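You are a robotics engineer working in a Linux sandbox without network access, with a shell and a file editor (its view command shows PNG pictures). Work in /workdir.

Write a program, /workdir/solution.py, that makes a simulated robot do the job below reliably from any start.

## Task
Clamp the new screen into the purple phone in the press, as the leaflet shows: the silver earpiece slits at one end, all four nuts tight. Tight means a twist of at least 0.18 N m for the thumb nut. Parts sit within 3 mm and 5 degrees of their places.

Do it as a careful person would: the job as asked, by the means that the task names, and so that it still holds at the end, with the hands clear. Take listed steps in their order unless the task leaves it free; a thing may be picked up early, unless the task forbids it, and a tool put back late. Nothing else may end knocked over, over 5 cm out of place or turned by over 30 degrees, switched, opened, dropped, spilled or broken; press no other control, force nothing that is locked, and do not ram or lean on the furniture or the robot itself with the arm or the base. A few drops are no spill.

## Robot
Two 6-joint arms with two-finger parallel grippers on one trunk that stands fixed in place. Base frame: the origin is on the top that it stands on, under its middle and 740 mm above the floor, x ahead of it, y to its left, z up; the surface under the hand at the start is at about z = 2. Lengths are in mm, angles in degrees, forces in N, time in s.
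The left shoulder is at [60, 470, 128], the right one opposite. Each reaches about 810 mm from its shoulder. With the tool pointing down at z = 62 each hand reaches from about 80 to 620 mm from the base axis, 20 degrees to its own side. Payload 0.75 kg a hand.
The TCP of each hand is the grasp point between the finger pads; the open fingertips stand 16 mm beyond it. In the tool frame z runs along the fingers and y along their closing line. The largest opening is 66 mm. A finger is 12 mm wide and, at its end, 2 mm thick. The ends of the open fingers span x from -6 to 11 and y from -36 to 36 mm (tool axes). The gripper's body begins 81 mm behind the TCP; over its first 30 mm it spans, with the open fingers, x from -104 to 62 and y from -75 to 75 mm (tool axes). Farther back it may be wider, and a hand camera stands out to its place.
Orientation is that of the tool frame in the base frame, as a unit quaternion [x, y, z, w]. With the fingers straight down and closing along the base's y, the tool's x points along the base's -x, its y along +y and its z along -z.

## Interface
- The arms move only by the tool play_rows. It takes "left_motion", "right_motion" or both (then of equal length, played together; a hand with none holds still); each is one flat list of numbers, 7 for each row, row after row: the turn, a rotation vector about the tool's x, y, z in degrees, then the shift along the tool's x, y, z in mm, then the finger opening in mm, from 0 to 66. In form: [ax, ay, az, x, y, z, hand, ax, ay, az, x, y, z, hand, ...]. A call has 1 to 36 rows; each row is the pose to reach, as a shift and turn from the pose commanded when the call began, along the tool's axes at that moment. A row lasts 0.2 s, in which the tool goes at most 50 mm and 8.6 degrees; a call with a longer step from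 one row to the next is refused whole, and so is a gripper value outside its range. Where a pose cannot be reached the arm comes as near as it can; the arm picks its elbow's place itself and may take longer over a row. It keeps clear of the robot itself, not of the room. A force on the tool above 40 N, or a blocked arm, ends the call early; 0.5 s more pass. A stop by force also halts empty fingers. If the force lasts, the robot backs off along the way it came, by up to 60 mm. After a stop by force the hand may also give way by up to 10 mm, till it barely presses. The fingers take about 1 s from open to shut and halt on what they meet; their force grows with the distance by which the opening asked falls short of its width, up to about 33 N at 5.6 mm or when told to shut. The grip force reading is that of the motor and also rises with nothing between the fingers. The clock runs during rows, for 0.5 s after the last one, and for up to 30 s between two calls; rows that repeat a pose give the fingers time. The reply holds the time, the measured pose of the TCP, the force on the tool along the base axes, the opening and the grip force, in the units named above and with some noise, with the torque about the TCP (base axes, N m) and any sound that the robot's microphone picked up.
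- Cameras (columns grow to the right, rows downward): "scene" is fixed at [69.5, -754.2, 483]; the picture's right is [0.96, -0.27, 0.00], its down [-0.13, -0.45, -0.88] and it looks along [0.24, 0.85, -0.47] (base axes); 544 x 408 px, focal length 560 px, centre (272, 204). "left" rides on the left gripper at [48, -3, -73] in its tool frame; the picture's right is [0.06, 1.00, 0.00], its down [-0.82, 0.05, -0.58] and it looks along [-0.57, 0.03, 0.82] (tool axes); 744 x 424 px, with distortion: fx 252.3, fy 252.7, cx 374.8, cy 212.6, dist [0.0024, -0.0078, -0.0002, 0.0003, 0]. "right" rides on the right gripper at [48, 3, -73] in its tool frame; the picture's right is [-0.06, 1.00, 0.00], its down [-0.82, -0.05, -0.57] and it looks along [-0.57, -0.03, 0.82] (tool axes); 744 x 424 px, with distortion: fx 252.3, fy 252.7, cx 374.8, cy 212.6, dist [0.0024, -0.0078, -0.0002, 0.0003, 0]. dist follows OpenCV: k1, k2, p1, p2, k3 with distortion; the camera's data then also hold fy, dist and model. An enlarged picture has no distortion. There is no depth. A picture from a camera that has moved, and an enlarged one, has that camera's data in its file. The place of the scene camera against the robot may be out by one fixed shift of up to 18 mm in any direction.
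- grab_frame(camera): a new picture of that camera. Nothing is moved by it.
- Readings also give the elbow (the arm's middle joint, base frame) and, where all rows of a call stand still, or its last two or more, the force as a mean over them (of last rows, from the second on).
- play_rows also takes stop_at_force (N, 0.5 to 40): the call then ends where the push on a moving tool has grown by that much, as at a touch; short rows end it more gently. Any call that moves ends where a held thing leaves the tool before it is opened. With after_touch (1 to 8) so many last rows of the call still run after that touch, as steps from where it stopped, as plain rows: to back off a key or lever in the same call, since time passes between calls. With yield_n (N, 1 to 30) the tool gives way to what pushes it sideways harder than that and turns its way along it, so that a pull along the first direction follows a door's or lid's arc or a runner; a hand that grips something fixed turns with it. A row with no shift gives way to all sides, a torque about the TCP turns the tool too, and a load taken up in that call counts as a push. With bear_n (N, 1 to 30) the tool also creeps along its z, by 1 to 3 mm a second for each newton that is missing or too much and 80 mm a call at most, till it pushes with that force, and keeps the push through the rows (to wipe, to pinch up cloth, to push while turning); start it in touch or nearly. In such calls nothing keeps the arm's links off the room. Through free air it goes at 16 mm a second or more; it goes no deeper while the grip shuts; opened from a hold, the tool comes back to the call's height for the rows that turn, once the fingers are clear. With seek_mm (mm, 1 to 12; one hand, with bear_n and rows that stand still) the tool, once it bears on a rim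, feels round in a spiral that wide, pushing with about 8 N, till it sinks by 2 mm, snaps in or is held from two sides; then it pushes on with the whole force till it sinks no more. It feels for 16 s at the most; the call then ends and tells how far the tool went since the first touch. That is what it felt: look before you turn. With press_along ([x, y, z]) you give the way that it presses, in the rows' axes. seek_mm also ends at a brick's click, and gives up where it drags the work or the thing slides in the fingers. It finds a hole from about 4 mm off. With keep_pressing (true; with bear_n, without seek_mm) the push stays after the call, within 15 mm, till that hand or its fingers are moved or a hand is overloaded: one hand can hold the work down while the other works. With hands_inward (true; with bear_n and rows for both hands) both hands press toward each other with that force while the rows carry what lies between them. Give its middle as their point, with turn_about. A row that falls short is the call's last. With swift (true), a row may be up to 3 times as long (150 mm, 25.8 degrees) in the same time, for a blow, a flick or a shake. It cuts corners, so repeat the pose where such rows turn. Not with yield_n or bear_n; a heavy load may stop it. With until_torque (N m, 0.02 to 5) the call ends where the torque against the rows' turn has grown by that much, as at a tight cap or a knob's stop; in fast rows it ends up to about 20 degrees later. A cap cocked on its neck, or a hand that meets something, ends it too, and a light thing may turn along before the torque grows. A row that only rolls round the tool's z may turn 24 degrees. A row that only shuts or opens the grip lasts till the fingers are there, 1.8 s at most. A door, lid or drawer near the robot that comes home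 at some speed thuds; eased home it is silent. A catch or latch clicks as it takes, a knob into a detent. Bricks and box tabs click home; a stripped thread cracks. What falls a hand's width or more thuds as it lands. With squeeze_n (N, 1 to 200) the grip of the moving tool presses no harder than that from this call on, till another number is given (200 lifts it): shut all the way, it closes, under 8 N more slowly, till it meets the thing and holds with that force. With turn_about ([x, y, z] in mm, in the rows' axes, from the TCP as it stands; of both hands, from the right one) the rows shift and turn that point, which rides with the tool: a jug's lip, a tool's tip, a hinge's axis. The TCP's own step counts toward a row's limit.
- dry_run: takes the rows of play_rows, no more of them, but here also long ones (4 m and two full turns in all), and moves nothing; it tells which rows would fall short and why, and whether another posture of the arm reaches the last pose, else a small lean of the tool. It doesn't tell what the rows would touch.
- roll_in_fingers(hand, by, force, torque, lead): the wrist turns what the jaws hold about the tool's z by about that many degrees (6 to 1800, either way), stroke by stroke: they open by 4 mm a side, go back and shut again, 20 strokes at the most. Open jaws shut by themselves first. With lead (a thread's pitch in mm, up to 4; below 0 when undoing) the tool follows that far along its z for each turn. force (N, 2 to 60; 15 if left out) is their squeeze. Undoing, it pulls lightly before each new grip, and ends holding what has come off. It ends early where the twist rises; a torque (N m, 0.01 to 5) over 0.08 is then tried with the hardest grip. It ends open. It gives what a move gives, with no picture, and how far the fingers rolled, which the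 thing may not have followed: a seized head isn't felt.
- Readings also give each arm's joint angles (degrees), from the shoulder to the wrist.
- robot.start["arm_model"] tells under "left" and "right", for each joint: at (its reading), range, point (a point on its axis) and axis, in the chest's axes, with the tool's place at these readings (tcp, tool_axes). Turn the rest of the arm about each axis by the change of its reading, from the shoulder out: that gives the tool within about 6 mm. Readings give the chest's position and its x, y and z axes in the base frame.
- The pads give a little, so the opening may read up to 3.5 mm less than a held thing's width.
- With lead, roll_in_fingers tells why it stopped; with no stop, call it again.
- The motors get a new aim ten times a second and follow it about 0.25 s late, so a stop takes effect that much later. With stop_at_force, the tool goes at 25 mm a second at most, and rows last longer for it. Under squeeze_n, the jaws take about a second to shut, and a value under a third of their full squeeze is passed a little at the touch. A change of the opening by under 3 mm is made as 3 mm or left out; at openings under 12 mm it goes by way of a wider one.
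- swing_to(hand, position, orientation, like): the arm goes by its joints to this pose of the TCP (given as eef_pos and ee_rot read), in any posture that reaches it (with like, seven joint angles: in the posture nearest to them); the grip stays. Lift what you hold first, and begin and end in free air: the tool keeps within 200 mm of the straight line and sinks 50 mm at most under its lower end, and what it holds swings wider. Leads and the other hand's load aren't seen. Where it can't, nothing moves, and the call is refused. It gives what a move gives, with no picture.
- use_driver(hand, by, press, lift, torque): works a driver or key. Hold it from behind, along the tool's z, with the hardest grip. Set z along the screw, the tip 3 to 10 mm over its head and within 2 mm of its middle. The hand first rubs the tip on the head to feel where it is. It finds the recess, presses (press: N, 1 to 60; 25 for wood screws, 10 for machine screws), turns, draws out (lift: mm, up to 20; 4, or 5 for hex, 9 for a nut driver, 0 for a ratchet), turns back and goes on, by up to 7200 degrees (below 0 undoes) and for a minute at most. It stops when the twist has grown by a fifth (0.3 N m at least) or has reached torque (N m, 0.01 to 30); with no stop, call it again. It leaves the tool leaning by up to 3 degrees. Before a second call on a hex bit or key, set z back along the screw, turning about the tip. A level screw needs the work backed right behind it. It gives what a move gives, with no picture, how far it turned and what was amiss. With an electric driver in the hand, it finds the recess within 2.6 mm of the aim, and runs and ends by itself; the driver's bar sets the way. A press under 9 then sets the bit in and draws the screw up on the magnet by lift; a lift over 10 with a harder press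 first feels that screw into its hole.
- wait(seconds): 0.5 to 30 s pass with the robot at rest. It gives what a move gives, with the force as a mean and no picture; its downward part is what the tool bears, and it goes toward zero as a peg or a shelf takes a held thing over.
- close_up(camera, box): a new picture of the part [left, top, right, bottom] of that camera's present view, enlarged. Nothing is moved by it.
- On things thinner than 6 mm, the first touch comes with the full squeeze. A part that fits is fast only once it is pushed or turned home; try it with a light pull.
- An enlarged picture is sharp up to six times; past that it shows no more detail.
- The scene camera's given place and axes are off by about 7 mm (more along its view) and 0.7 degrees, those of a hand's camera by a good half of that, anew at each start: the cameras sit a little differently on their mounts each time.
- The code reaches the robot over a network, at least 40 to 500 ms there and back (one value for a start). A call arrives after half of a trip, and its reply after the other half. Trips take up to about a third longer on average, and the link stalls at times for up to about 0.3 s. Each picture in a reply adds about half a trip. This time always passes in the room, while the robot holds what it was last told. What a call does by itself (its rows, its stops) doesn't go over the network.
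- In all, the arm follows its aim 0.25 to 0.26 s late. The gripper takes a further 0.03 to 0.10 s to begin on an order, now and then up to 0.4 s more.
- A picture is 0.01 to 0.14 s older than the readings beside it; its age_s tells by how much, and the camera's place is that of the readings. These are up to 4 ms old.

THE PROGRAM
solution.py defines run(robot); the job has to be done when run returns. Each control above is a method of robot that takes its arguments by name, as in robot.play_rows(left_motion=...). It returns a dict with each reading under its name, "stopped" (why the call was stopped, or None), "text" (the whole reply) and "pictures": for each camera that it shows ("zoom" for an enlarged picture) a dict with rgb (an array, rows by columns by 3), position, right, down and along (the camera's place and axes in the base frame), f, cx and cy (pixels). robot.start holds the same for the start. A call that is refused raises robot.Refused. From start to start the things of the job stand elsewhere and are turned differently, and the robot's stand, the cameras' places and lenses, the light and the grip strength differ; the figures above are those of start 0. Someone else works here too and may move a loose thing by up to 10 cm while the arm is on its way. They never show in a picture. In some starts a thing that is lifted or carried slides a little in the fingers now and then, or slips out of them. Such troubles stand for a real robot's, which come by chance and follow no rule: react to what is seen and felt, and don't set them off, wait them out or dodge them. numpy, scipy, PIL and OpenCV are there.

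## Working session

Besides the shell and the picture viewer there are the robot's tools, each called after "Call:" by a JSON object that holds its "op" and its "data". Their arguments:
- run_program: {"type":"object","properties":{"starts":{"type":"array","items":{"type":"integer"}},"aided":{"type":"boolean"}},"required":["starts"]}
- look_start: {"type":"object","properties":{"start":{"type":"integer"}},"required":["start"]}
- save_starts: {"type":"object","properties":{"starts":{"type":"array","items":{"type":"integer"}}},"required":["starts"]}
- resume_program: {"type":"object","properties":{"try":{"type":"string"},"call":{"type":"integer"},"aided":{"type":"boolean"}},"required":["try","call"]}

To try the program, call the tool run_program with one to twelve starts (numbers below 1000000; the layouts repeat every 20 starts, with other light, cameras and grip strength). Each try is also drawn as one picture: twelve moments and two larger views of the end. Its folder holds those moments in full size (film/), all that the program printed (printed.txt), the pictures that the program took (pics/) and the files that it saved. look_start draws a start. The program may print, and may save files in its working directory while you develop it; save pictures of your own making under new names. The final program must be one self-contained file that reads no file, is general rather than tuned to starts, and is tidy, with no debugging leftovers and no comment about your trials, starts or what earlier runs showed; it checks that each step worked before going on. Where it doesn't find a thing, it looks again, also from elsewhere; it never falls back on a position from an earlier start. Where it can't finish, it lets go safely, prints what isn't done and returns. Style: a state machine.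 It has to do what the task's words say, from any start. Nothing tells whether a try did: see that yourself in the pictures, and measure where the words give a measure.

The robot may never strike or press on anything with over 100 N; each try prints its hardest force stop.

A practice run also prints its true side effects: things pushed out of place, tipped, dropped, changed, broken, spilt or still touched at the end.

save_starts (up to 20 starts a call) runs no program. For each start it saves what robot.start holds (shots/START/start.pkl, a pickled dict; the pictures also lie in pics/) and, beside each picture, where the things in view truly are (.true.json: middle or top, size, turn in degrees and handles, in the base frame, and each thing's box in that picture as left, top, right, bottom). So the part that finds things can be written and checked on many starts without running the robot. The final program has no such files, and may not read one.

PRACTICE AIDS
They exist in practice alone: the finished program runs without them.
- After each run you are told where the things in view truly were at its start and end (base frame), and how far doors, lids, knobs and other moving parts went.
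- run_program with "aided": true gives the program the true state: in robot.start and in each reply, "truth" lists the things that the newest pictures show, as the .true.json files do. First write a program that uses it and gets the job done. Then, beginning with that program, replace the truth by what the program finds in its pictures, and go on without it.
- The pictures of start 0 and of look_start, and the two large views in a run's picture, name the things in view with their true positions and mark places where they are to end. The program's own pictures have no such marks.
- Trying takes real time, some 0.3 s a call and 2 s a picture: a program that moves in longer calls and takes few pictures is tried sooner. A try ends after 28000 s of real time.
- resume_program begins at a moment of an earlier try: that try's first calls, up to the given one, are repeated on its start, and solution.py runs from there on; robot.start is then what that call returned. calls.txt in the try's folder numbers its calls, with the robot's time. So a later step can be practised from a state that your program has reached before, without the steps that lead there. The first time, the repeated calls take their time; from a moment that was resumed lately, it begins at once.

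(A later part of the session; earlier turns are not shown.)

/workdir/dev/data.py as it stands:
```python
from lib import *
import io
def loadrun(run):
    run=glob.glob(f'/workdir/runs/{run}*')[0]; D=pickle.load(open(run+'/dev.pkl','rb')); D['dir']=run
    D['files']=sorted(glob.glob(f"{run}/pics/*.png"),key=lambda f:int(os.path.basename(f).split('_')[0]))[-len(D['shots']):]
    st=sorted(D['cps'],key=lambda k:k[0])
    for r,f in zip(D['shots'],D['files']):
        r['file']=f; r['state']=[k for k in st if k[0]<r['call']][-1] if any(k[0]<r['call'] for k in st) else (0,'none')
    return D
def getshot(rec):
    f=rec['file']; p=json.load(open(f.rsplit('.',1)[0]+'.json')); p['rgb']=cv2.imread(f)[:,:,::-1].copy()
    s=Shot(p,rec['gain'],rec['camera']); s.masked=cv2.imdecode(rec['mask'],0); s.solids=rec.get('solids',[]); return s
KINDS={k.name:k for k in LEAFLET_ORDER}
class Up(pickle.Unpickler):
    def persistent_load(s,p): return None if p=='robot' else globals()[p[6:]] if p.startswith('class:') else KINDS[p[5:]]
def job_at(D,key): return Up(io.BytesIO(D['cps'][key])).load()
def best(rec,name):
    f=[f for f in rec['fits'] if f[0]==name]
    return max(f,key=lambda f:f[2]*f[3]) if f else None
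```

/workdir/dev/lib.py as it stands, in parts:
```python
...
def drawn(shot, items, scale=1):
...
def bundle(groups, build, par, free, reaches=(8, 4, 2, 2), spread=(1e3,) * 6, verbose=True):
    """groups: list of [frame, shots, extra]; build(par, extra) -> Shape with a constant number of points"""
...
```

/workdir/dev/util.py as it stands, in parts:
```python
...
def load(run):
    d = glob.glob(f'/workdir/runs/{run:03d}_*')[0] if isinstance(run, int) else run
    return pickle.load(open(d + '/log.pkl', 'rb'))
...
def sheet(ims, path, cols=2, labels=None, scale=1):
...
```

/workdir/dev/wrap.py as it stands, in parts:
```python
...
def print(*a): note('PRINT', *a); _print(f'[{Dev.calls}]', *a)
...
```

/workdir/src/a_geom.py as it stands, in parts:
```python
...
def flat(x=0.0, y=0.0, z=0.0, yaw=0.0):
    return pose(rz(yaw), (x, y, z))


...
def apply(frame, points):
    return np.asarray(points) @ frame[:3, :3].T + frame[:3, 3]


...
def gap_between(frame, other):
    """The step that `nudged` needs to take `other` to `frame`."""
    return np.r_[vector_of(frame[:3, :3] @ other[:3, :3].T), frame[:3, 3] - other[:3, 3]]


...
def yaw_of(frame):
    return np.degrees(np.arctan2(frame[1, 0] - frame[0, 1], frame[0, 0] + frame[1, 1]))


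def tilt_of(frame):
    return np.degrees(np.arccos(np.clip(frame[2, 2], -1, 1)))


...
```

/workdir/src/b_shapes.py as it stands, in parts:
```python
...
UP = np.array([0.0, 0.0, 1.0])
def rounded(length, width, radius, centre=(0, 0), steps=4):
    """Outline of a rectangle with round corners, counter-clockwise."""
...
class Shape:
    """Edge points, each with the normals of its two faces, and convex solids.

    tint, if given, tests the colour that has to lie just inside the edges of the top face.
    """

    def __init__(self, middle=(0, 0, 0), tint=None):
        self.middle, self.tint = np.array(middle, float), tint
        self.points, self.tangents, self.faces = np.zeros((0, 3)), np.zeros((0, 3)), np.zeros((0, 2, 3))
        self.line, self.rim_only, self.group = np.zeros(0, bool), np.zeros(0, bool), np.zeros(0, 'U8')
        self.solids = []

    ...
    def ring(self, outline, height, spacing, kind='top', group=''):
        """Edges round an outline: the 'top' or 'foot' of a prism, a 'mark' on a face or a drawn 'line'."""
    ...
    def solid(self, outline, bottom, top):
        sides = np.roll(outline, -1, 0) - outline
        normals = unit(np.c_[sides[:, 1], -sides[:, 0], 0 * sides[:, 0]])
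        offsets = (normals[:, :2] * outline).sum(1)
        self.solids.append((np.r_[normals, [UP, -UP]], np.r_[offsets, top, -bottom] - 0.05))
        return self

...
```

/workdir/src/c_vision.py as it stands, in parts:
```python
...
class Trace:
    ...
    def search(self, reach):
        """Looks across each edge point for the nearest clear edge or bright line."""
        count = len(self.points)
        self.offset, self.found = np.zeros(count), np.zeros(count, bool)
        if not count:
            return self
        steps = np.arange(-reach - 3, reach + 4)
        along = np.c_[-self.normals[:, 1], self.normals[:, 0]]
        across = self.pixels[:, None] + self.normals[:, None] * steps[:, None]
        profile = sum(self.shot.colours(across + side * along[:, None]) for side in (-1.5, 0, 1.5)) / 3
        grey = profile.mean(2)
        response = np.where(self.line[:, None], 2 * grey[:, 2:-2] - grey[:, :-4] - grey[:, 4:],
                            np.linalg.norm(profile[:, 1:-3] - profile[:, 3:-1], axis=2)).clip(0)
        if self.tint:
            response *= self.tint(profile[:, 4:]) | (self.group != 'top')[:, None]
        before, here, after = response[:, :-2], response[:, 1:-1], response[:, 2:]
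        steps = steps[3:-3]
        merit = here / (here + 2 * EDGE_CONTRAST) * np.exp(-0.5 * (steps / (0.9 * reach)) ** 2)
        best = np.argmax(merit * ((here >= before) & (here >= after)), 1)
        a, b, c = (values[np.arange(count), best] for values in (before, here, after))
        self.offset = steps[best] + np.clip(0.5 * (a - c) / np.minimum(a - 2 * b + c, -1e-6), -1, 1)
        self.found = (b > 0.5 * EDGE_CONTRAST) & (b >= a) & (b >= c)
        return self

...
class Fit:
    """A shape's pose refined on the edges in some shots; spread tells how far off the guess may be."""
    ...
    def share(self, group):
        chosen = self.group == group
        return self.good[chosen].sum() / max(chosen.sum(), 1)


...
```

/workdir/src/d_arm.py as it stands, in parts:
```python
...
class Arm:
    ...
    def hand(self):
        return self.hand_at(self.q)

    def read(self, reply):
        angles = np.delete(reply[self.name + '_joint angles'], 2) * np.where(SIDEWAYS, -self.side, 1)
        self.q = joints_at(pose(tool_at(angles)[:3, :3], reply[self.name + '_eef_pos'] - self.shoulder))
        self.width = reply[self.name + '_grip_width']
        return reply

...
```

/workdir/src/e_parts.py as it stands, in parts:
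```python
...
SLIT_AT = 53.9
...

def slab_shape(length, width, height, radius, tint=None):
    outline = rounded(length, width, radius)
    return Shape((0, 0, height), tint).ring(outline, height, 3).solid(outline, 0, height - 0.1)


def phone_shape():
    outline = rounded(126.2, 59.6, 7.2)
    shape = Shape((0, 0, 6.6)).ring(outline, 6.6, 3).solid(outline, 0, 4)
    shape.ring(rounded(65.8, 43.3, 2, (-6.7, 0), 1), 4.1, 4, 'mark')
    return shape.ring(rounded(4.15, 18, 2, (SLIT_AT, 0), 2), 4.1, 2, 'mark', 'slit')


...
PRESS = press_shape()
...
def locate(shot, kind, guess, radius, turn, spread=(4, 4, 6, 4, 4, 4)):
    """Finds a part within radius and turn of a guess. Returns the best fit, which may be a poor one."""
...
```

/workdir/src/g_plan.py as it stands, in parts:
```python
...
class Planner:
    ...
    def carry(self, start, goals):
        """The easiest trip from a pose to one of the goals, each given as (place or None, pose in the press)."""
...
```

View /workdir/tmp/a.png

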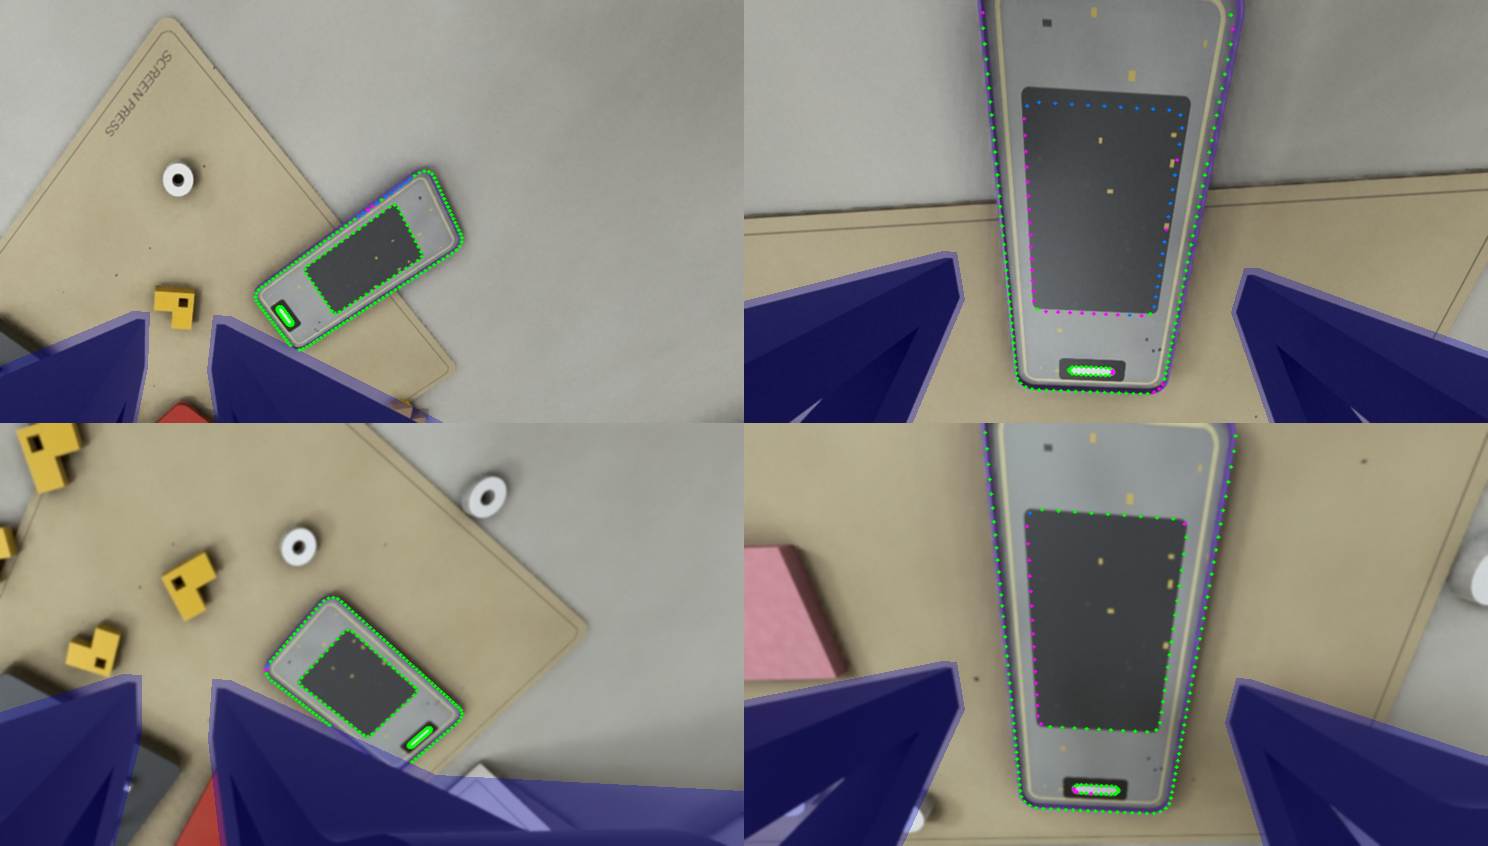

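```bash
cd /workdir && cat > dev/ed.py <<'EOF'
def sub(path, old, new):
    path='/workdir/'+path; s=open(path).read(); assert s.count(old)==1,(path,old,s.count(old)); open(path,'w').write(s.replace(old,new))
EOF
cd dev && python3 - <<'EOF'
from ed import sub
sub('src/b_shapes.py','tint, if given, tests the colour that has to lie just inside the edges of the top face.','tint, if given, tests the colours just inside and just outside the edges of the top face.')
sub('src/c_vision.py',"self.tint(profile[:, 4:]) |","self.tint(profile[:, 4:], profile[:, :-4]) |")
sub('src/e_parts.py','''def slab_shape(length, width, height, radius, tint=None):
    outline = rounded(length, width, radius)
    return Shape((0, 0, height), tint).ring''','''def purple_edge(inside, outside):
    return inside @ (0.5, -1, 0.5) > np.maximum(outside @ (0.5, -1, 0.5), 0) + 3


def slab_shape(length, width, height, radius, colour):
    outline = rounded(length, width, radius)
    return Shape((0, 0, height), lambda inside, outside: colour(inside)).ring''')
sub('src/e_parts.py','Shape((0, 0, 6.6)).ring','Shape((0, 0, 6.6), purple_edge).ring')
EOF
cat > t_size3.py <<'EOF'
from data import *
runs=[os.path.basename(r) for r in sorted(glob.glob('/workdir/runs/018_*'))]+['017_start13','016_start0']
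Ds=[loadrun(r) for r in runs]
def phone(p,e):
    s=Shape((0,0,p['h']),purple_edge).ring(rounded(p['L'],p['W'],p['r']),p['h'],3)
    s.ring(rounded(p['bl'],p['bw'],2,(p['bx'],0),1),p['bz'],3,'mark'); s.ring(rounded(p['dl'],p['dw'],0.5,(p['dx'],0),1),p['sz'],3,'mark')
    return s.ring(rounded(p['sl'],p['sw'],1.9,(p['sx'],0),2),p['sz'],2,'mark','slit')
par=dict(L=126.2,W=60,r=7.2,h=7,bl=66,bw=43.6,bx=-6.5,bz=5.3,sx=54.2,sl=4.2,sw=18,sz=5.3,dl=9,dw=26,dx=54.2)
groups=[]
for D in Ds:
    for rec in D['shots']:
        b=best(rec,'phone')
        if b and rec['state'][1] in('approach','survey') and b[2]>0.6:
            s=getshot(rec); fr=b[1]; e=s.eye; c=fr[:3,3]; c2=e+(c-e)*(e[2]-1.5)/(e[2]-c[2])
            f=Fit([s],phone(par,0),flat(*c2,yaw_of(fr)),(1,1,3,4,4,0.5))
            if f.quality>0.6: groups.append([f.frame@flat(z=0),[s],0]); groups[-1][0][2,3]=2 if f.frame[2,3]>1.4 else 1.2
print(len(groups)); p=bundle(groups,phone,par,'L W r h bl bw bx bz sx sl sw sz dl dw dx'.split(),spread=(1,1,50,50,50,0.3))
sh=phone(p,0); ims=[]
for D in Ds[:6]:
    for rec in D['shots']:
        b=best(rec,'phone')
        if b and b[2]>0.5 and rec['state'][1]!='survey':
            s=getshot(rec); f=Fit([s],sh,b[1],(4,4,6,4,4,4)); print(D['dir'][-7:],rec['state'][1][:5],f'q{b[2]:.2f}->{f.quality:.2f} top {f.share("top"):.2f} z{f.frame[2,3]:.1f} tilt {tilt_of(f.frame):.1f}',gap_between(f.frame,b[1]).round(1))
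            if D is Ds[0] and len(ims)<5: ims.append(drawn(s,[(sh,f.frame)]))
sheet(ims[1:],'/workdir/tmp/a.png',2)
EOF
python3 t_size3.py
```

```text
20
4245 med 0.14 inl 0.98 L=126.651(0.07) W=60.342(0.04) r=7.773(0.06) h=6.575(0.08) bl=65.460(0.04) bw=43.292(0.03) bx=-6.955(0.03) bz=5.267(0.09) sx=53.721(0.04) sl=4.295(0.03) sw=17.801(0.04) sz=4.974(0.09) dl=10.689(0.03) dw=25.494(0.04) dx=53.102(0.04)
_start0 appro q0.82->0.96 top 0.98 z1.7 tilt 0.4 [ 0.9 -0.3  0.2 -0.3 -0.   2.1]
_start0 appro q0.83->0.97 top 0.97 z1.8 tilt 0.5 [ 0.4 -0.3  0.2 -0.2 -0.   1.6]
_start0 align q0.89->0.92 top 0.86 z45.7 tilt 0.8 [-0.  -0.1  0.  -0.  -0.2  1.1]
_start0 align q0.83->0.86 top 0.70 z33.2 tilt 0.2 [-0.   0.1 -0.   0.  -0.2  1.1]
_start0 inspe q0.95->0.97 top 0.97 z22.9 tilt 0.2 [-0.1  0.5 -0.1 -0.  -0.2  1.2]
start13 appro q0.90->0.97 top 0.99 z2.0 tilt 0.3 [ 0.1  0.1 -0.1  0.2 -0.1  1.2]
start13 appro q0.85->0.97 top 1.00 z2.0 tilt 0.5 [ 0.6  0.7  0.1  0.  -0.3  1.9]
start13 align q0.88->0.91 top 0.86 z46.8 tilt 0.2 [ 0.  -0.2  0.   0.  -0.2  1. ]
start13 align q0.89->0.93 top 0.87 z32.5 tilt 0.1 [-0.1 -0.1  0.   0.  -0.2  1.1]
start13 inspe q0.91->0.94 top 0.94 z23.1 tilt 0.5 [-0.2  0.4 -0.  -0.  -0.2  1.1]
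start16 appro q0.90->0.97 top 1.00 z2.0 tilt 0.1 [-0.1  0.9  0.1 -0.  -0.3  2.3]
start16 appro q0.83->0.96 top 0.98 z1.8 tilt 0.1 [-0.7  0.6  0.1  0.  -0.2  1.9]
start16 align q0.94->0.94 top 0.91 z47.8 tilt 0.1 [-0.   0.3  0.   0.  -0.2  1. ]
start16 align q0.93->0.94 top 0.91 z32.7 tilt 0.5 [-0.1  0.1  0.   0.  -0.2  1.1]
start16 inspe q0.95->0.95 top 0.95 z23.0 tilt 0.2 [-0.2  0.6 -0.  -0.  -0.2  1.1]
_start3 appro q0.83->0.97 top 1.00 z2.0 tilt 0.3 [-0.5  0.3 -0.1 -0.2 -0.3  2.2]
_start3 appro q0.91->0.95 top 0.95 z1.4 tilt 0.7 [-0.3  0.3  0.  -0.1  0.1  1.5]
_start3 align q0.93->0.95 top 0.93 z46.0 tilt 0.5 [-0.   0.1  0.  -0.  -0.2  1.1]
_start3 align q0.94->0.97 top 0.98 z32.2 tilt 0.3 [-0.1  0.1 -0.   0.  -0.2  1.1]
_start3 inspe q0.94->0.92 top 0.87 z22.9 tilt 0.3 [-0.2 -0.3  0.   0.  -0.1  1.2]
_start4 appro q0.89->0.96 top 0.96 z2.0 tilt 0.2 [ 0.9 -0.1  0.1 -0.4 -0.1  2.3]
_start4 appro q0.89->0.96 top 0.96 z2.0 tilt 0.3 [ 0.7 -0.2  0.1 -0.4 -0.   1.9]
_start4 align q0.93->0.93 top 0.91 z46.3 tilt 0.8 [ 0.   0.  -0.  -0.  -0.2  1.1]
_start4 align q0.93->0.94 top 0.92 z33.0 tilt 0.1 [-0.1  0.1 -0.  -0.  -0.2  1.2]
_start4 inspe q0.91->0.92 top 0.87 z22.9 tilt 0.4 [-0.1  0.5 -0.  -0.  -0.2  1.2]
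_start9 appro q0.68->0.97 top 1.00 z2.1 tilt 0.3 [ 0.2  2.7 -0.3 -0.3 -0.1  3.9]
_start9 appro q0.63->0.96 top 0.97 z2.2 tilt 0.6 [ 0.2  2.5 -0.3 -0.2 -0.   3.6]
_start9 align q0.71->0.96 top 0.94 z47.5 tilt 0.7 [-0.5  2.7 -0.3 -0.1 -0.2  1.6]
_start9 align q0.93->0.96 top 0.94 z32.4 tilt 2.7 [-0.   0.1 -0.   0.  -0.2  1.2]
_start9 inspe q0.93->0.94 top 0.91 z23.2 tilt 0.5 [-0.1  0.4 -0.  -0.  -0.2  1.1]
```

```bash
cd /workdir/dev && python3 - <<'EOF'
from ed import sub
sub('src/e_parts.py','''    outline = rounded(126.2, 59.6, 7.2)
    shape = Shape((0, 0, 6.6), purple_edge).ring(outline, 6.6, 3).solid(outline, 0, 4)
    shape.ring(rounded(65.8, 43.3, 2, (-6.7, 0), 1), 4.1, 4, 'mark')
    return shape.ring(rounded(4.15, 18, 2, (SLIT_AT, 0), 2), 4.1, 2, 'mark', 'slit')
''','''    outline = rounded(126.65, 60.35, 7.8)
    shape = Shape((0, 0, 6.6), purple_edge).ring(outline, 6.6, 3).solid(outline, 0, 4.8)
    shape.ring(rounded(65.46, 43.3, 2, (-6.95, 0), 1), 5.27, 3, 'mark')
    shape.ring(rounded(10.7, 25.5, 0.5, (53.1, 0), 1), 5, 3, 'mark')
    return shape.ring(rounded(4.3, 17.8, 1.9, (53.7, 0), 2), 5, 2, 'mark', 'slit')
''')
EOF
cat > t_scr.py <<'EOF'
from data import *
for r in sorted(glob.glob('/workdir/runs/018_*')):
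    D=loadrun(os.path.basename(r)); ks=sorted(D['cps'],key=lambda k:k[0])
    for key in ks:
        if key[1] in('release','recover','bring'):
            job=job_at(D,key); c=job.carry
            if c and c.part.kind.name in sys.argv[1:]:
                k=c.part.kind; rec=[s for s in D['shots'] if s['call']<=key[0] and best(s,k.name)][-1]; s=getshot(rec)
                f=locate(s,k,best(rec,k.name)[1],3,0,(2,2,2,2,2,2)); last=[x for cc,n,kw,x in D['log'] if cc<=key[0] and 't' in x and 'left_force' in x][-1]
                print(r[-7:],key,k.name,'hand z over press %.1f'%(c.arm.hand[2,3]-18),'grip z %.1f'%(rec['hand'][2,3]-f.frame[2,3]) if key[1]!='bring' else '', 'part z %.1f'%f.frame[2,3],'w',c.arm.width,'F',last[c.arm.name+'_force'])
EOF
python3 t_scr.py screen "base pad" "top pad" phone | grep -v bring; grep -B6 -A8 "STATE grasp" ../runs/018_start4/notes.txt | sed -n '/23[0-9] /,/25[0-9] /p' | grep -E "sink|fingers|PRINT|ODD" | cut -c1-140
```

```text
_start0 (238, 'release') base pad hand z over press 2.2 grip z 0.9 part z 32.8 w 58.5 F [-0.3, -1.2, 2.3]
_start0 (260, 'release') phone hand z over press 5.9 grip z 0.5 part z 33.2 w 59.7 F [-0.2, -0.7, 3.3]
_start0 (288, 'release') screen hand z over press 13.0 grip z 1.0 part z 35.8 w 56.1 F [2.7, 7.3, 8.3]
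_start0 (314, 'release') top pad hand z over press 17.1 grip z 2.0 part z 37.5 w 54.3 F [1.1, 1.1, 3.2]
start13 (182, 'release') base pad hand z over press 0.6 grip z -0.7 part z 31.7 w 58.4 F [1.0, -1.2, 8.0]
start13 (202, 'release') phone hand z over press 5.0 grip z -0.2 part z 32.4 w 59.8 F [-0.3, -0.2, 2.3]
start13 (223, 'recover') screen hand z over press 12.7 grip z -1.3 part z 35.7 w 55.9 F [-1.5, 1.1, 9.6]
start13 (233, 'recover') screen hand z over press 12.6 grip z -1.0 part z 34.7 w 55.9 F [-1.2, -1.5, 9.0]
start13 (237, 'recover') screen hand z over press 19.6 grip z -1.1 part z 46.9 w 44.4 F [0.2, -1.2, 2.2]
start16 (241, 'release') base pad hand z over press 1.0 grip z -1.4 part z 31.7 w 58.2 F [0.5, -1.2, 4.8]
start16 (263, 'release') phone hand z over press 6.0 grip z 0.0 part z 32.7 w 59.8 F [0.6, -2.0, 2.4]
start16 (290, 'release') screen hand z over press 13.0 grip z -0.3 part z 35.7 w 56.0 F [-0.2, 0.8, 3.2]
start16 (317, 'release') top pad hand z over press 18.7 grip z 3.6 part z 40.0 w 54.5 F [0.6, 1.1, 2.5]
_start3 (188, 'release') base pad hand z over press 0.9 grip z 0.5 part z 32.7 w 58.5 F [1.0, -1.7, 3.2]
_start3 (210, 'release') phone hand z over press 4.8 grip z -0.4 part z 32.2 w 59.8 F [0.1, -1.2, 4.9]
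_start3 (222, 'recover') screen hand z over press -6.8 grip z 12.9 part z 8.9 w 41.8 F [0.2, 1.5, -1.1]
_start4 (200, 'release') base pad hand z over press 0.3 grip z -0.9 part z 32.3 w 58.1 F [-0.1, 1.2, 7.1]
_start4 (229, 'release') phone hand z over press 6.0 grip z 0.8 part z 32.9 w 59.5 F [-0.8, 1.9, 3.2]
_start4 (243, 'recover') screen hand z over press -6.9 grip z 16.6 part z 8.4 w 41.8 F [5.4, 9.2, 0.0]
_start4 (264, 'release') screen hand z over press 12.5 grip z 0.0 part z 30.5 w 55.8 F [3.0, 11.2, 5.9]
_start4 (287, 'release') top pad hand z over press 19.2 grip z 5.7 part z 35.7 w 54.1 F [-0.8, 0.1, 2.4]
_start9 (243, 'release') base pad hand z over press 1.1 grip z -0.1 part z 32.0 w 58.3 F [0.6, -0.9, 1.8]
_start9 (270, 'release') phone hand z over press 5.2 grip z -0.4 part z 32.4 w 59.7 F [0.2, -3.8, 4.0]
_start9 (293, 'release') screen hand z over press 13.0 grip z -0.2 part z 34.3 w 55.9 F [0.5, 1.7, 6.1]
_start9 (313, 'release') top pad hand z over press 17.1 grip z 2.5 part z 38.4 w 54.3 F [0.4, 0.1, 2.0]
[242 416]   sink z 8.8 miss [ 0.14 -0.09 -0.2   1.07 -0.26  2.4 ] F [0.7, 1.2, 3.0] w 66.0
[243 417]   fingers (0,) {'squeeze_n': 12} w 41.8 grip 0.1
[243 417] PRINT Setback in grasp: the fingers did not close on the screen
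[244 419]   fingers (69.0,) {} w 66.0 grip 0.1
```

```bash
cd /workdir && for s in 0 4 9 16; do echo start $s; grep -E "press q|is in|STATE approach|Setback" runs/018_start$s/notes.txt | awk '/pressure plate/{f=1} f' | sed -E 's/^\[([0-9]+) [0-9]+\] +/\1 /; s/sd \[.*\]//; s/ +/ /g; s/cost.*//' | cut -c1-80 | grep -vE "^[0-9]+ press" | tr '\n' ';' | cut -c1-900; echo; grep "  press q" runs/018_start$s/notes.txt | tail -14 | sed -E 's/.*(q[0-9.]+) (n[0-9]+) \[([^]]*)\] sd \[([^]]*)\]/\1 \2 \3 \4/' | awk '{printf "%s %s z%.1f(%.1f) ",$1,$2,$8,$14}'; echo; done
```

```text
start 0
318 STATE approach pressure plate right place 0 ;343 PRINT pressure plate is in [ 0.13 -0.04 0.02 -0.25 -0.76 -1.35];343 STATE approach spacer right place 2 ;366 PRINT spacer is in [ 0.01 -0.05 -0.65 -0.2 -0.78 -0.42];366 STATE approach spacer left place 1 ;392 PRINT spacer is in [-0.06 0.04 6.35 0.45 -0. -0.65];392 STATE approach spacer right place 3 ;416 PRINT spacer is in [-0.17 0.22 6.37 0.26 0.82 0.2 ];416 STATE approach spacer left place 0 ;438 PRINT spacer is in [ 0.01 0.04 -6.31 0.07 0.16 -0.76];438 STATE approach thumb nut left place None ;449 PRINT Setback in align: the press is not seen where it stood;452 PRINT Setback in align: the press is not seen where it stood;455 PRINT Setback in align: the press is not seen where it stood;458 PRINT Setback in align: the press is not seen where it stood;461 PRINT Setback in align: the press is not seen where it stood;

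q0.98 n65 z0.3(0.4) q1.00 n60 z1.3(0.4) q0.93 n70 z0.3(0.2) q0.92 n66 z0.2(0.4) q0.98 n63 z0.5(0.4) q0.96 n80 z0.3(0.2) q0.92 n67 z-0.1(0.2) q1.00 n58 z0.6(0.3) q0.96 n71 z0.5(0.2) q0.00 n0 z0.0(2.0) q0.00 n0 z0.0(2.0) q0.00 n0 z0.0(2.0) q0.00 n0 z0.0(2.0) q0.00 n0 z0.0(2.0) 
start 4
291 STATE approach pressure plate right place 0 ;323 PRINT pressure plate is in [ 0.24 -0.21 0.12 -0.75 -0.66 -1.62];323 STATE approach spacer left place 1 ;346 PRINT spacer is in [-0.09 0.05 6.38 -0.06 0.17 -0.29];346 STATE approach spacer left place 0 ;368 PRINT spacer is in [-0.6 -0.2 -6.84 -0.13 0.47 -0.35];368 STATE approach spacer left place 2 ;390 PRINT spacer is in [-0.22 -0.06 5.45 0.39 -0.18 0.53];390 STATE approach spacer left place 3 ;416 PRINT spacer is in [-0.59 0.18 -5.29 0.51 0.63 0.77];416 STATE approach thumb nut right place 2 ;

q0.81 n68 z-0.1(0.4) q0.93 n64 z0.1(0.4) q0.78 n79 z-0.0(0.3) q0.79 n50 z0.4(0.4) q0.88 n52 z0.5(0.4) q0.85 n67 z0.2(0.3) q0.59 n67 z-0.0(0.4) q0.65 n67 z-0.1(0.5) q0.68 n82 z-0.4(0.3) q0.79 n114 z0.8(0.2) q0.80 n109 z0.4(0.2) q0.79 n114 z0.1(0.2) q0.92 n68 z-0.2(0.4) q0.88 n67 z-0.3(0.4) 
start 9
317 STATE approach pressure plate right place 0 ;341 PRINT pressure plate is in [ 0.26 -0.14 0.11 0.09 -0.47 -1.65];341 STATE approach spacer left place 1 ;364 PRINT spacer is in [-0.21 -0.08 4.95 0.32 0.1 -0.37];364 STATE approach spacer left place 0 ;384 PRINT spacer is in [-0.05 0.19 -5.52 -0.27 -1.23 -2.38];384 STATE approach spacer left place 2 ;406 PRINT spacer is in [-0.07 0.17 -5.99 0.79 -0.26 0.39];406 STATE approach spacer left place 3 ;431 PRINT spacer is in [ 0.58 0.08 -5.63 0.26 -1.19 0.56];431 STATE approach thumb nut right place 2 ;441 PRINT Setback in grasp: the fingers did not get down beside the thumb nut;443 STATE approach thumb nut right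 place 2 ;

q0.84 n62 z-0.1(0.4) q0.98 n58 z0.5(0.4) q0.82 n74 z-0.1(0.2) q0.87 n55 z-0.1(0.3) q0.89 n49 z0.5(0.3) q0.57 n49 z1.8(0.3) q0.64 n68 z-0.1(0.4) q0.61 n60 z-2.2(0.5) q0.69 n80 z-0.3(0.3) q0.81 n52 z0.1(0.4) q0.75 n45 z0.1(0.3) q0.84 n59 z-0.1(0.3) q0.97 n65 z0.0(0.4) q0.93 n63 z0.5(0.4) 
start 16
321 STATE approach pressure plate right place 0 ;346 PRINT pressure plate is in [ 0.12 -0.08 0.01 -0.93 -0.88 -1.47];346 STATE approach spacer left place 1 ;369 PRINT spacer is in [-0.08 0.03 -5.5 0.06 -0.15 -0.48];369 STATE approach spacer left place 0 ;392 PRINT spacer is in [-0.29 -0.17 6.38 -1. -0.15 -0.74];392 STATE approach spacer left place 2 ;413 PRINT Setback in insert: the spacer does not go in;430 PRINT spacer is in [ 0.09 0.44 -0.98 0.71 -0.3 1.44];430 STATE approach spacer left place 3 ;454 PRINT spacer is in [-0.06 0.13 6.84 0.6 0.12 -0.28];454 STATE approach thumb nut right place 2 ;

q0.77 n78 z-0.0(0.2) q0.86 n60 z0.4(0.4) q0.92 n57 z0.6(0.4) q0.79 n70 z0.4(0.2) q0.68 n75 z-0.3(0.4) q0.93 n88 z-2.6(0.4) q0.88 n88 z-2.7(0.4) q0.96 n91 z-0.3(0.4) q0.86 n96 z-0.6(0.3) q0.89 n88 z-0.5(0.2) q0.88 n82 z-0.2(0.2) q0.88 n98 z-0.4(0.2) q1.00 n64 z0.2(0.3) q1.00 n61 z0.7(0.3) 
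```

```bash
cd /workdir/dev && cat > t_pfit.py <<'EOF'
from data import *
V={'old':lambda s,g:Fit([s],PRESS,g,(0.4,0.4,0.4,2,2,2)),
'narrow':lambda s,g:Fit([s],PRESS,g,(0.4,0.4,0.4,2,2,2),reaches=(3,2,2)),
'stiff':lambda s,g:Fit([s],PRESS,g,(0.08,0.08,0.4,2,2,0.25),reaches=(6,3,2)),
'stiffer':lambda s,g:Fit([s],PRESS,g,(0.04,0.04,0.4,2,2,0.12),reaches=(6,3,2))}
R={k:[] for k in V}; meta=[]
for r in sorted(glob.glob('/workdir/runs/018_*')):
    D=loadrun(os.path.basename(r))
    for rec in D['shots']:
        b=best(rec,'press')
        if b and rec['state'][1] in('align','inspect') and b[3]>10:
            job=job_at(D,rec['state']); s=getshot(rec); g=job.bench.press; spot=job.carry.goal[:3,3]+UP*job.carry.part.kind.entry
            meta.append((r[-7:],rec['call'],job.carry.part.kind.name,rec['state'][1]))
            for k,f in V.items():
                fit=f(s,g); R[k].append(np.r_[apply(fit.frame,spot)-apply(g,spot),fit.quality])
late=np.array([m[2] in('spacer','thumb nut') for m in meta])
for k in V:
    a=np.array(R[k]); R[k]=a
    for name,sel in (('early',~late),('late',late)):
        e=a[sel]; print(k,name,len(e),'rms',np.sqrt((e[:,:3]**2).mean(0)),'p95',np.percentile(np.abs(e[:,:3]),95,0),'q',e[:,3].mean().round(2),e[:,3].min().round(2))
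for i,m in enumerate(meta):
    if np.abs(R['old'][i,:3]).max()>1.1: print(m,*[R[k][i].round(1) for k in V])
EOF
python3 t_pfit.py
```

```text
old early 167 rms [0.53 0.45 0.48] p95 [0.99 0.88 0.86] q 0.91 0.6
old late 56 rms [0.55 0.56 0.79] p95 [1.02 1.08 2.  ] q 0.85 0.57
narrow early 167 rms [0.42 0.4  0.35] p95 [0.84 0.72 0.72] q 0.9 0.49
narrow late 56 rms [0.47 0.49 0.42] p95 [0.94 0.9  0.82] q 0.86 0.59
stiff early 167 rms [0.45 0.45 0.25] p95 [0.9  0.87 0.45] q 0.9 0.65
stiff late 56 rms [0.48 0.48 0.11] p95 [0.89 0.81 0.22] q 0.83 0.49
stiffer early 167 rms [0.45 0.46 0.08] p95 [0.87 0.91 0.15] q 0.88 0.3
stiffer late 56 rms [0.47 0.48 0.03] p95 [0.9  0.86 0.05] q 0.82 0.49
('_start0', 166, 'corner stop', 'align') [ 2.4  1.  -2.7  0.7] [-0.6 -0.1  0.3  0.7] [-0.4 -0.   0.   0.7] [-0.4 -0.   0.   0.7]
('_start0', 170, 'corner stop', 'align') [ 2.7  0.1 -2.8  0.6] [-0.7  0.2  0.2  0.7] [-0.5  0.2  0.   0.7] [-0.5  0.2  0.   0.7]
('_start0', 179, 'corner stop', 'align') [ 0.4  0.3 -1.2  0.7] [-0.   0.2 -0.7  0.7] [-0.6  0.  -0.1  0.7] [-0.6 -0.  -0.   0.7]
('_start0', 383, 'spacer', 'align') [-0.3 -0.7  1.1  1. ] [-0.3 -0.7  1.1  1. ] [-0.1 -0.6  0.1  0.6] [-0.2 -0.5  0.   0.6]
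('start16', 115, 'corner stop', 'align') [-0.6  1.4  0.   1. ] [-0.7 -0.4 -0.4  0.8] [-0.6  1.4 -0.1  1. ] [-0.6  1.5 -0.   1. ]
('start16', 234, 'base pad', 'align') [-0.1  0.2  1.2  1. ] [-0.1  0.2  1.2  1. ] [-0.2  0.2  1.1  1. ] [-0.3  0.2  0.   0.3]
('start16', 383, 'spacer', 'align') [ 1.1 -0.1  0.6  0.9] [-0.3  0.4  0.1  1. ] [1.  0.3 0.1 0.8] [1.  0.3 0.  0.8]
('start16', 410, 'spacer', 'align') [ 0.6 -0.8 -2.7  0.9] [ 0.2 -0.1 -0.6  0.9] [ 0.2  0.1 -0.1  0.9] [ 0.2  0.1 -0.   0.9]
('start16', 416, 'spacer', 'align') [ 0.3 -0.2 -2.9  0.9] [-0.   0.6 -0.6  0.8] [-0.   0.7 -0.1  0.8] [-0.   0.7 -0.   0.8]
('start16', 445, 'spacer', 'align') [-1.1  0.6  0.   0.9] [-1.1  0.6  0.   0.9] [-1.  -0.1 -0.2  0.8] [-1.  -0.2 -0.1  0.8]
('_start4', 156, 'corner stop', 'inspect') [ 0.9 -1.1  0.5  0.8] [ 0.9  0.4 -0.3  0.8] [ 0.9 -1.2  0.1  0.8] [ 0.9 -1.2  0.   0.8]
('_start4', 256, 'screen', 'align') [-1.7 -1.  -0.6  1. ] [-0.6 -0.7  0.5  0.6] [-1.6 -0.9 -0.3  0.8] [-1.4 -1.  -0.1  0.7]
('_start4', 260, 'screen', 'align') [-1.4 -0.9 -0.5  1. ] [-0.3 -0.6  0.4  0.6] [-1.3 -0.8 -0.4  0.9] [-1.3 -0.8 -0.1  0.7]
('_start4', 268, 'screen', 'inspect') [-1.5 -0.8 -0.3  0.9] [-1.4 -0.7 -0.3  0.9] [-1.4 -0.8 -0.2  0.9] [-1.4 -0.9 -0.1  0.9]
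('_start4', 285, 'top pad', 'align') [-1.2 -0.7 -0.1  1. ] [-1.  -0.3 -0.3  0.8] [-1.2 -0.7 -0.1  1. ] [-1.3 -0.8 -0.1  1. ]
('_start4', 291, 'top pad', 'inspect') [-1.1 -0.6 -0.5  0.9] [-1.1 -0.5 -0.5  0.9] [-1.1 -0.6 -0.3  0.9] [-1.2 -0.7 -0.1  0.9]
('_start9', 241, 'base pad', 'align') [-0.  -0.1  1.7  1. ] [0.3 0.3 0.3 0.5] [0.  0.1 1.3 0.7] [-0.6  0.1  0.   0.4]
('_start9', 384, 'spacer', 'inspect') [0.6 1.3 1.9 0.6] [ 0.3 -0.3 -0.3  0.9] [ 0.4 -0.7  0.1  0.8] [ 0.4 -0.8  0.   0.8]
('_start9', 395, 'spacer', 'align') [-0.6  1.4 -0.2  0.6] [-0.6  1.3 -0.3  0.6] [-0.6  1.7 -0.   0.6] [-0.6  1.7 -0.   0.6]
('_start9', 399, 'spacer', 'align') [ 0.1 -0.4 -2.3  0.6] [-0.3  0.2  0.1  0.7] [-0.2  0.4  0.   0.7] [-0.2  0.4  0.   0.7]
('_start9', 406, 'spacer', 'inspect') [ 0.1 -1.4 -0.7  0.7] [ 0.3 -0.9  0.6  0.6] [ 0.4 -1.2  0.   0.6] [ 0.4 -1.2  0.   0.6]
```

```bash
cd /workdir/dev && cat t_plan.py; ls ../shots | tr '\n' ' '; python3 - <<'EOF'
import json,glob
for s in (7,15):
    f=glob.glob(f'/workdir/shots/{s}/pics/*scene*.true.json')[0]; t=json.load(open(f)); t=t if isinstance(t,list) else t.get('things',t)
    print(s,[(x['name'][:12],[round(v) for v in x.get('middle',[0])],x.get('turn', x.get('turned'))) for x in t])
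EOF
```

```text
from lib import *
import time
def truth(s):
    th=[]
    for c in ('scene','left','right'):
        for t in json.load(open(f'../shots/{s}/pics/000_{c}.true.json'))['things']:
            if not any(t['name']==u['name'] and t['centre']==u['centre'] for u in th): th.append(t)
    return th
K={'corner stop':STOP,'base pad':BASE_PAD,'glued phone body':PHONE,'new screen':SCREEN,'top pad':TOP_PAD,'pressure plate':PLATE,'nylon spacer':SPACER,'thumb nut':NUT}
class R: pass
def setup(s):
    rob=R(); rob.start=pickle.load(open(f'../shots/{s}/start.pkl','rb')); th=truth(s); d={t['name']:t for t in th}
    C=np.array([round((d['new screen']['centre'][0]-120)/50)*50, round((d['new screen']['centre'][1]+42)/50)*50+30])
    B=Bench([Arm(rob,'left'),Arm(rob,'right')],flat(*C,18))
    for t in th:
        k=K[t['name']]; F=flat(*t['centre'][:2],t['foot_top_z'][0],t['yaw']+(90 if k is STOP else 0))@flat(*-k.shape.middle[:2]); B.parts.append(Part(k,F))
    return B
if __name__=='__main__':
  for s in map(int,sys.argv[1:]):
    B=setup(s); out=[]; t0=time.time()
    for k in LEAFLET_ORDER:
        out.append('|')
        while B.loose(k):
            c=next_carry(B,k)
            if c is None: out.append('FAIL'+str([p.frame[:2,3].round() for p in B.loose(k)])); B.parts=[p for p in B.parts if p not in B.loose(k)]; break
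            lean=round(180-tilt_of(c.grip))
            out.append(f"{c.arm.name[0]}{c.cost:.0f}"+(f"/{lean}" if lean else '')+('' if c.place is not None else f"S({c.goal[0,3]:.0f},{c.goal[1,3]:.0f})"))
            c.part.place=c.place; c.part.frame=c.goal if c.place is not None else B.press@c.goal
    print(s,B.origin[:2],' '.join(out),round(time.time()-t0),flush=True)
0 1 10 11 12 13 14 15 16 17 18 19 2 3 4 5 6 7 8 9 7 [('corner stop', [0], None), ('corner stop', [0], None), ('corner stop', [0], None), ('corner stop', [0], None), ('base pad', [0], None), ('glued phone ', [0], None), ('new screen', [0], None), ('top pad', [0], None), ('pressure pla', [0], None), ('nylon spacer', [0], None), ('nylon spacer', [0], None), ('nylon spacer', [0], None), ('nylon spacer', [0], None), ('thumb nut', [0], None), ('thumb nut', [0], None), ('thumb nut', [0], None)]
15 [('corner stop', [0], None), ('corner stop', [0], None), ('corner stop', [0], None), ('corner stop', [0], None), ('base pad', [0], None), ('glued phone ', [0], None), ('new screen', [0], None), ('top pad', [0], None), ('pressure pla', [0], None), ('nylon spacer', [0], None), ('nylon spacer', [0], None), ('nylon spacer', [0], None), ('nylon spacer', [0], None), ('thumb nut', [0], None), ('thumb nut', [0], None), ('thumb nut', [0], None)]
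```

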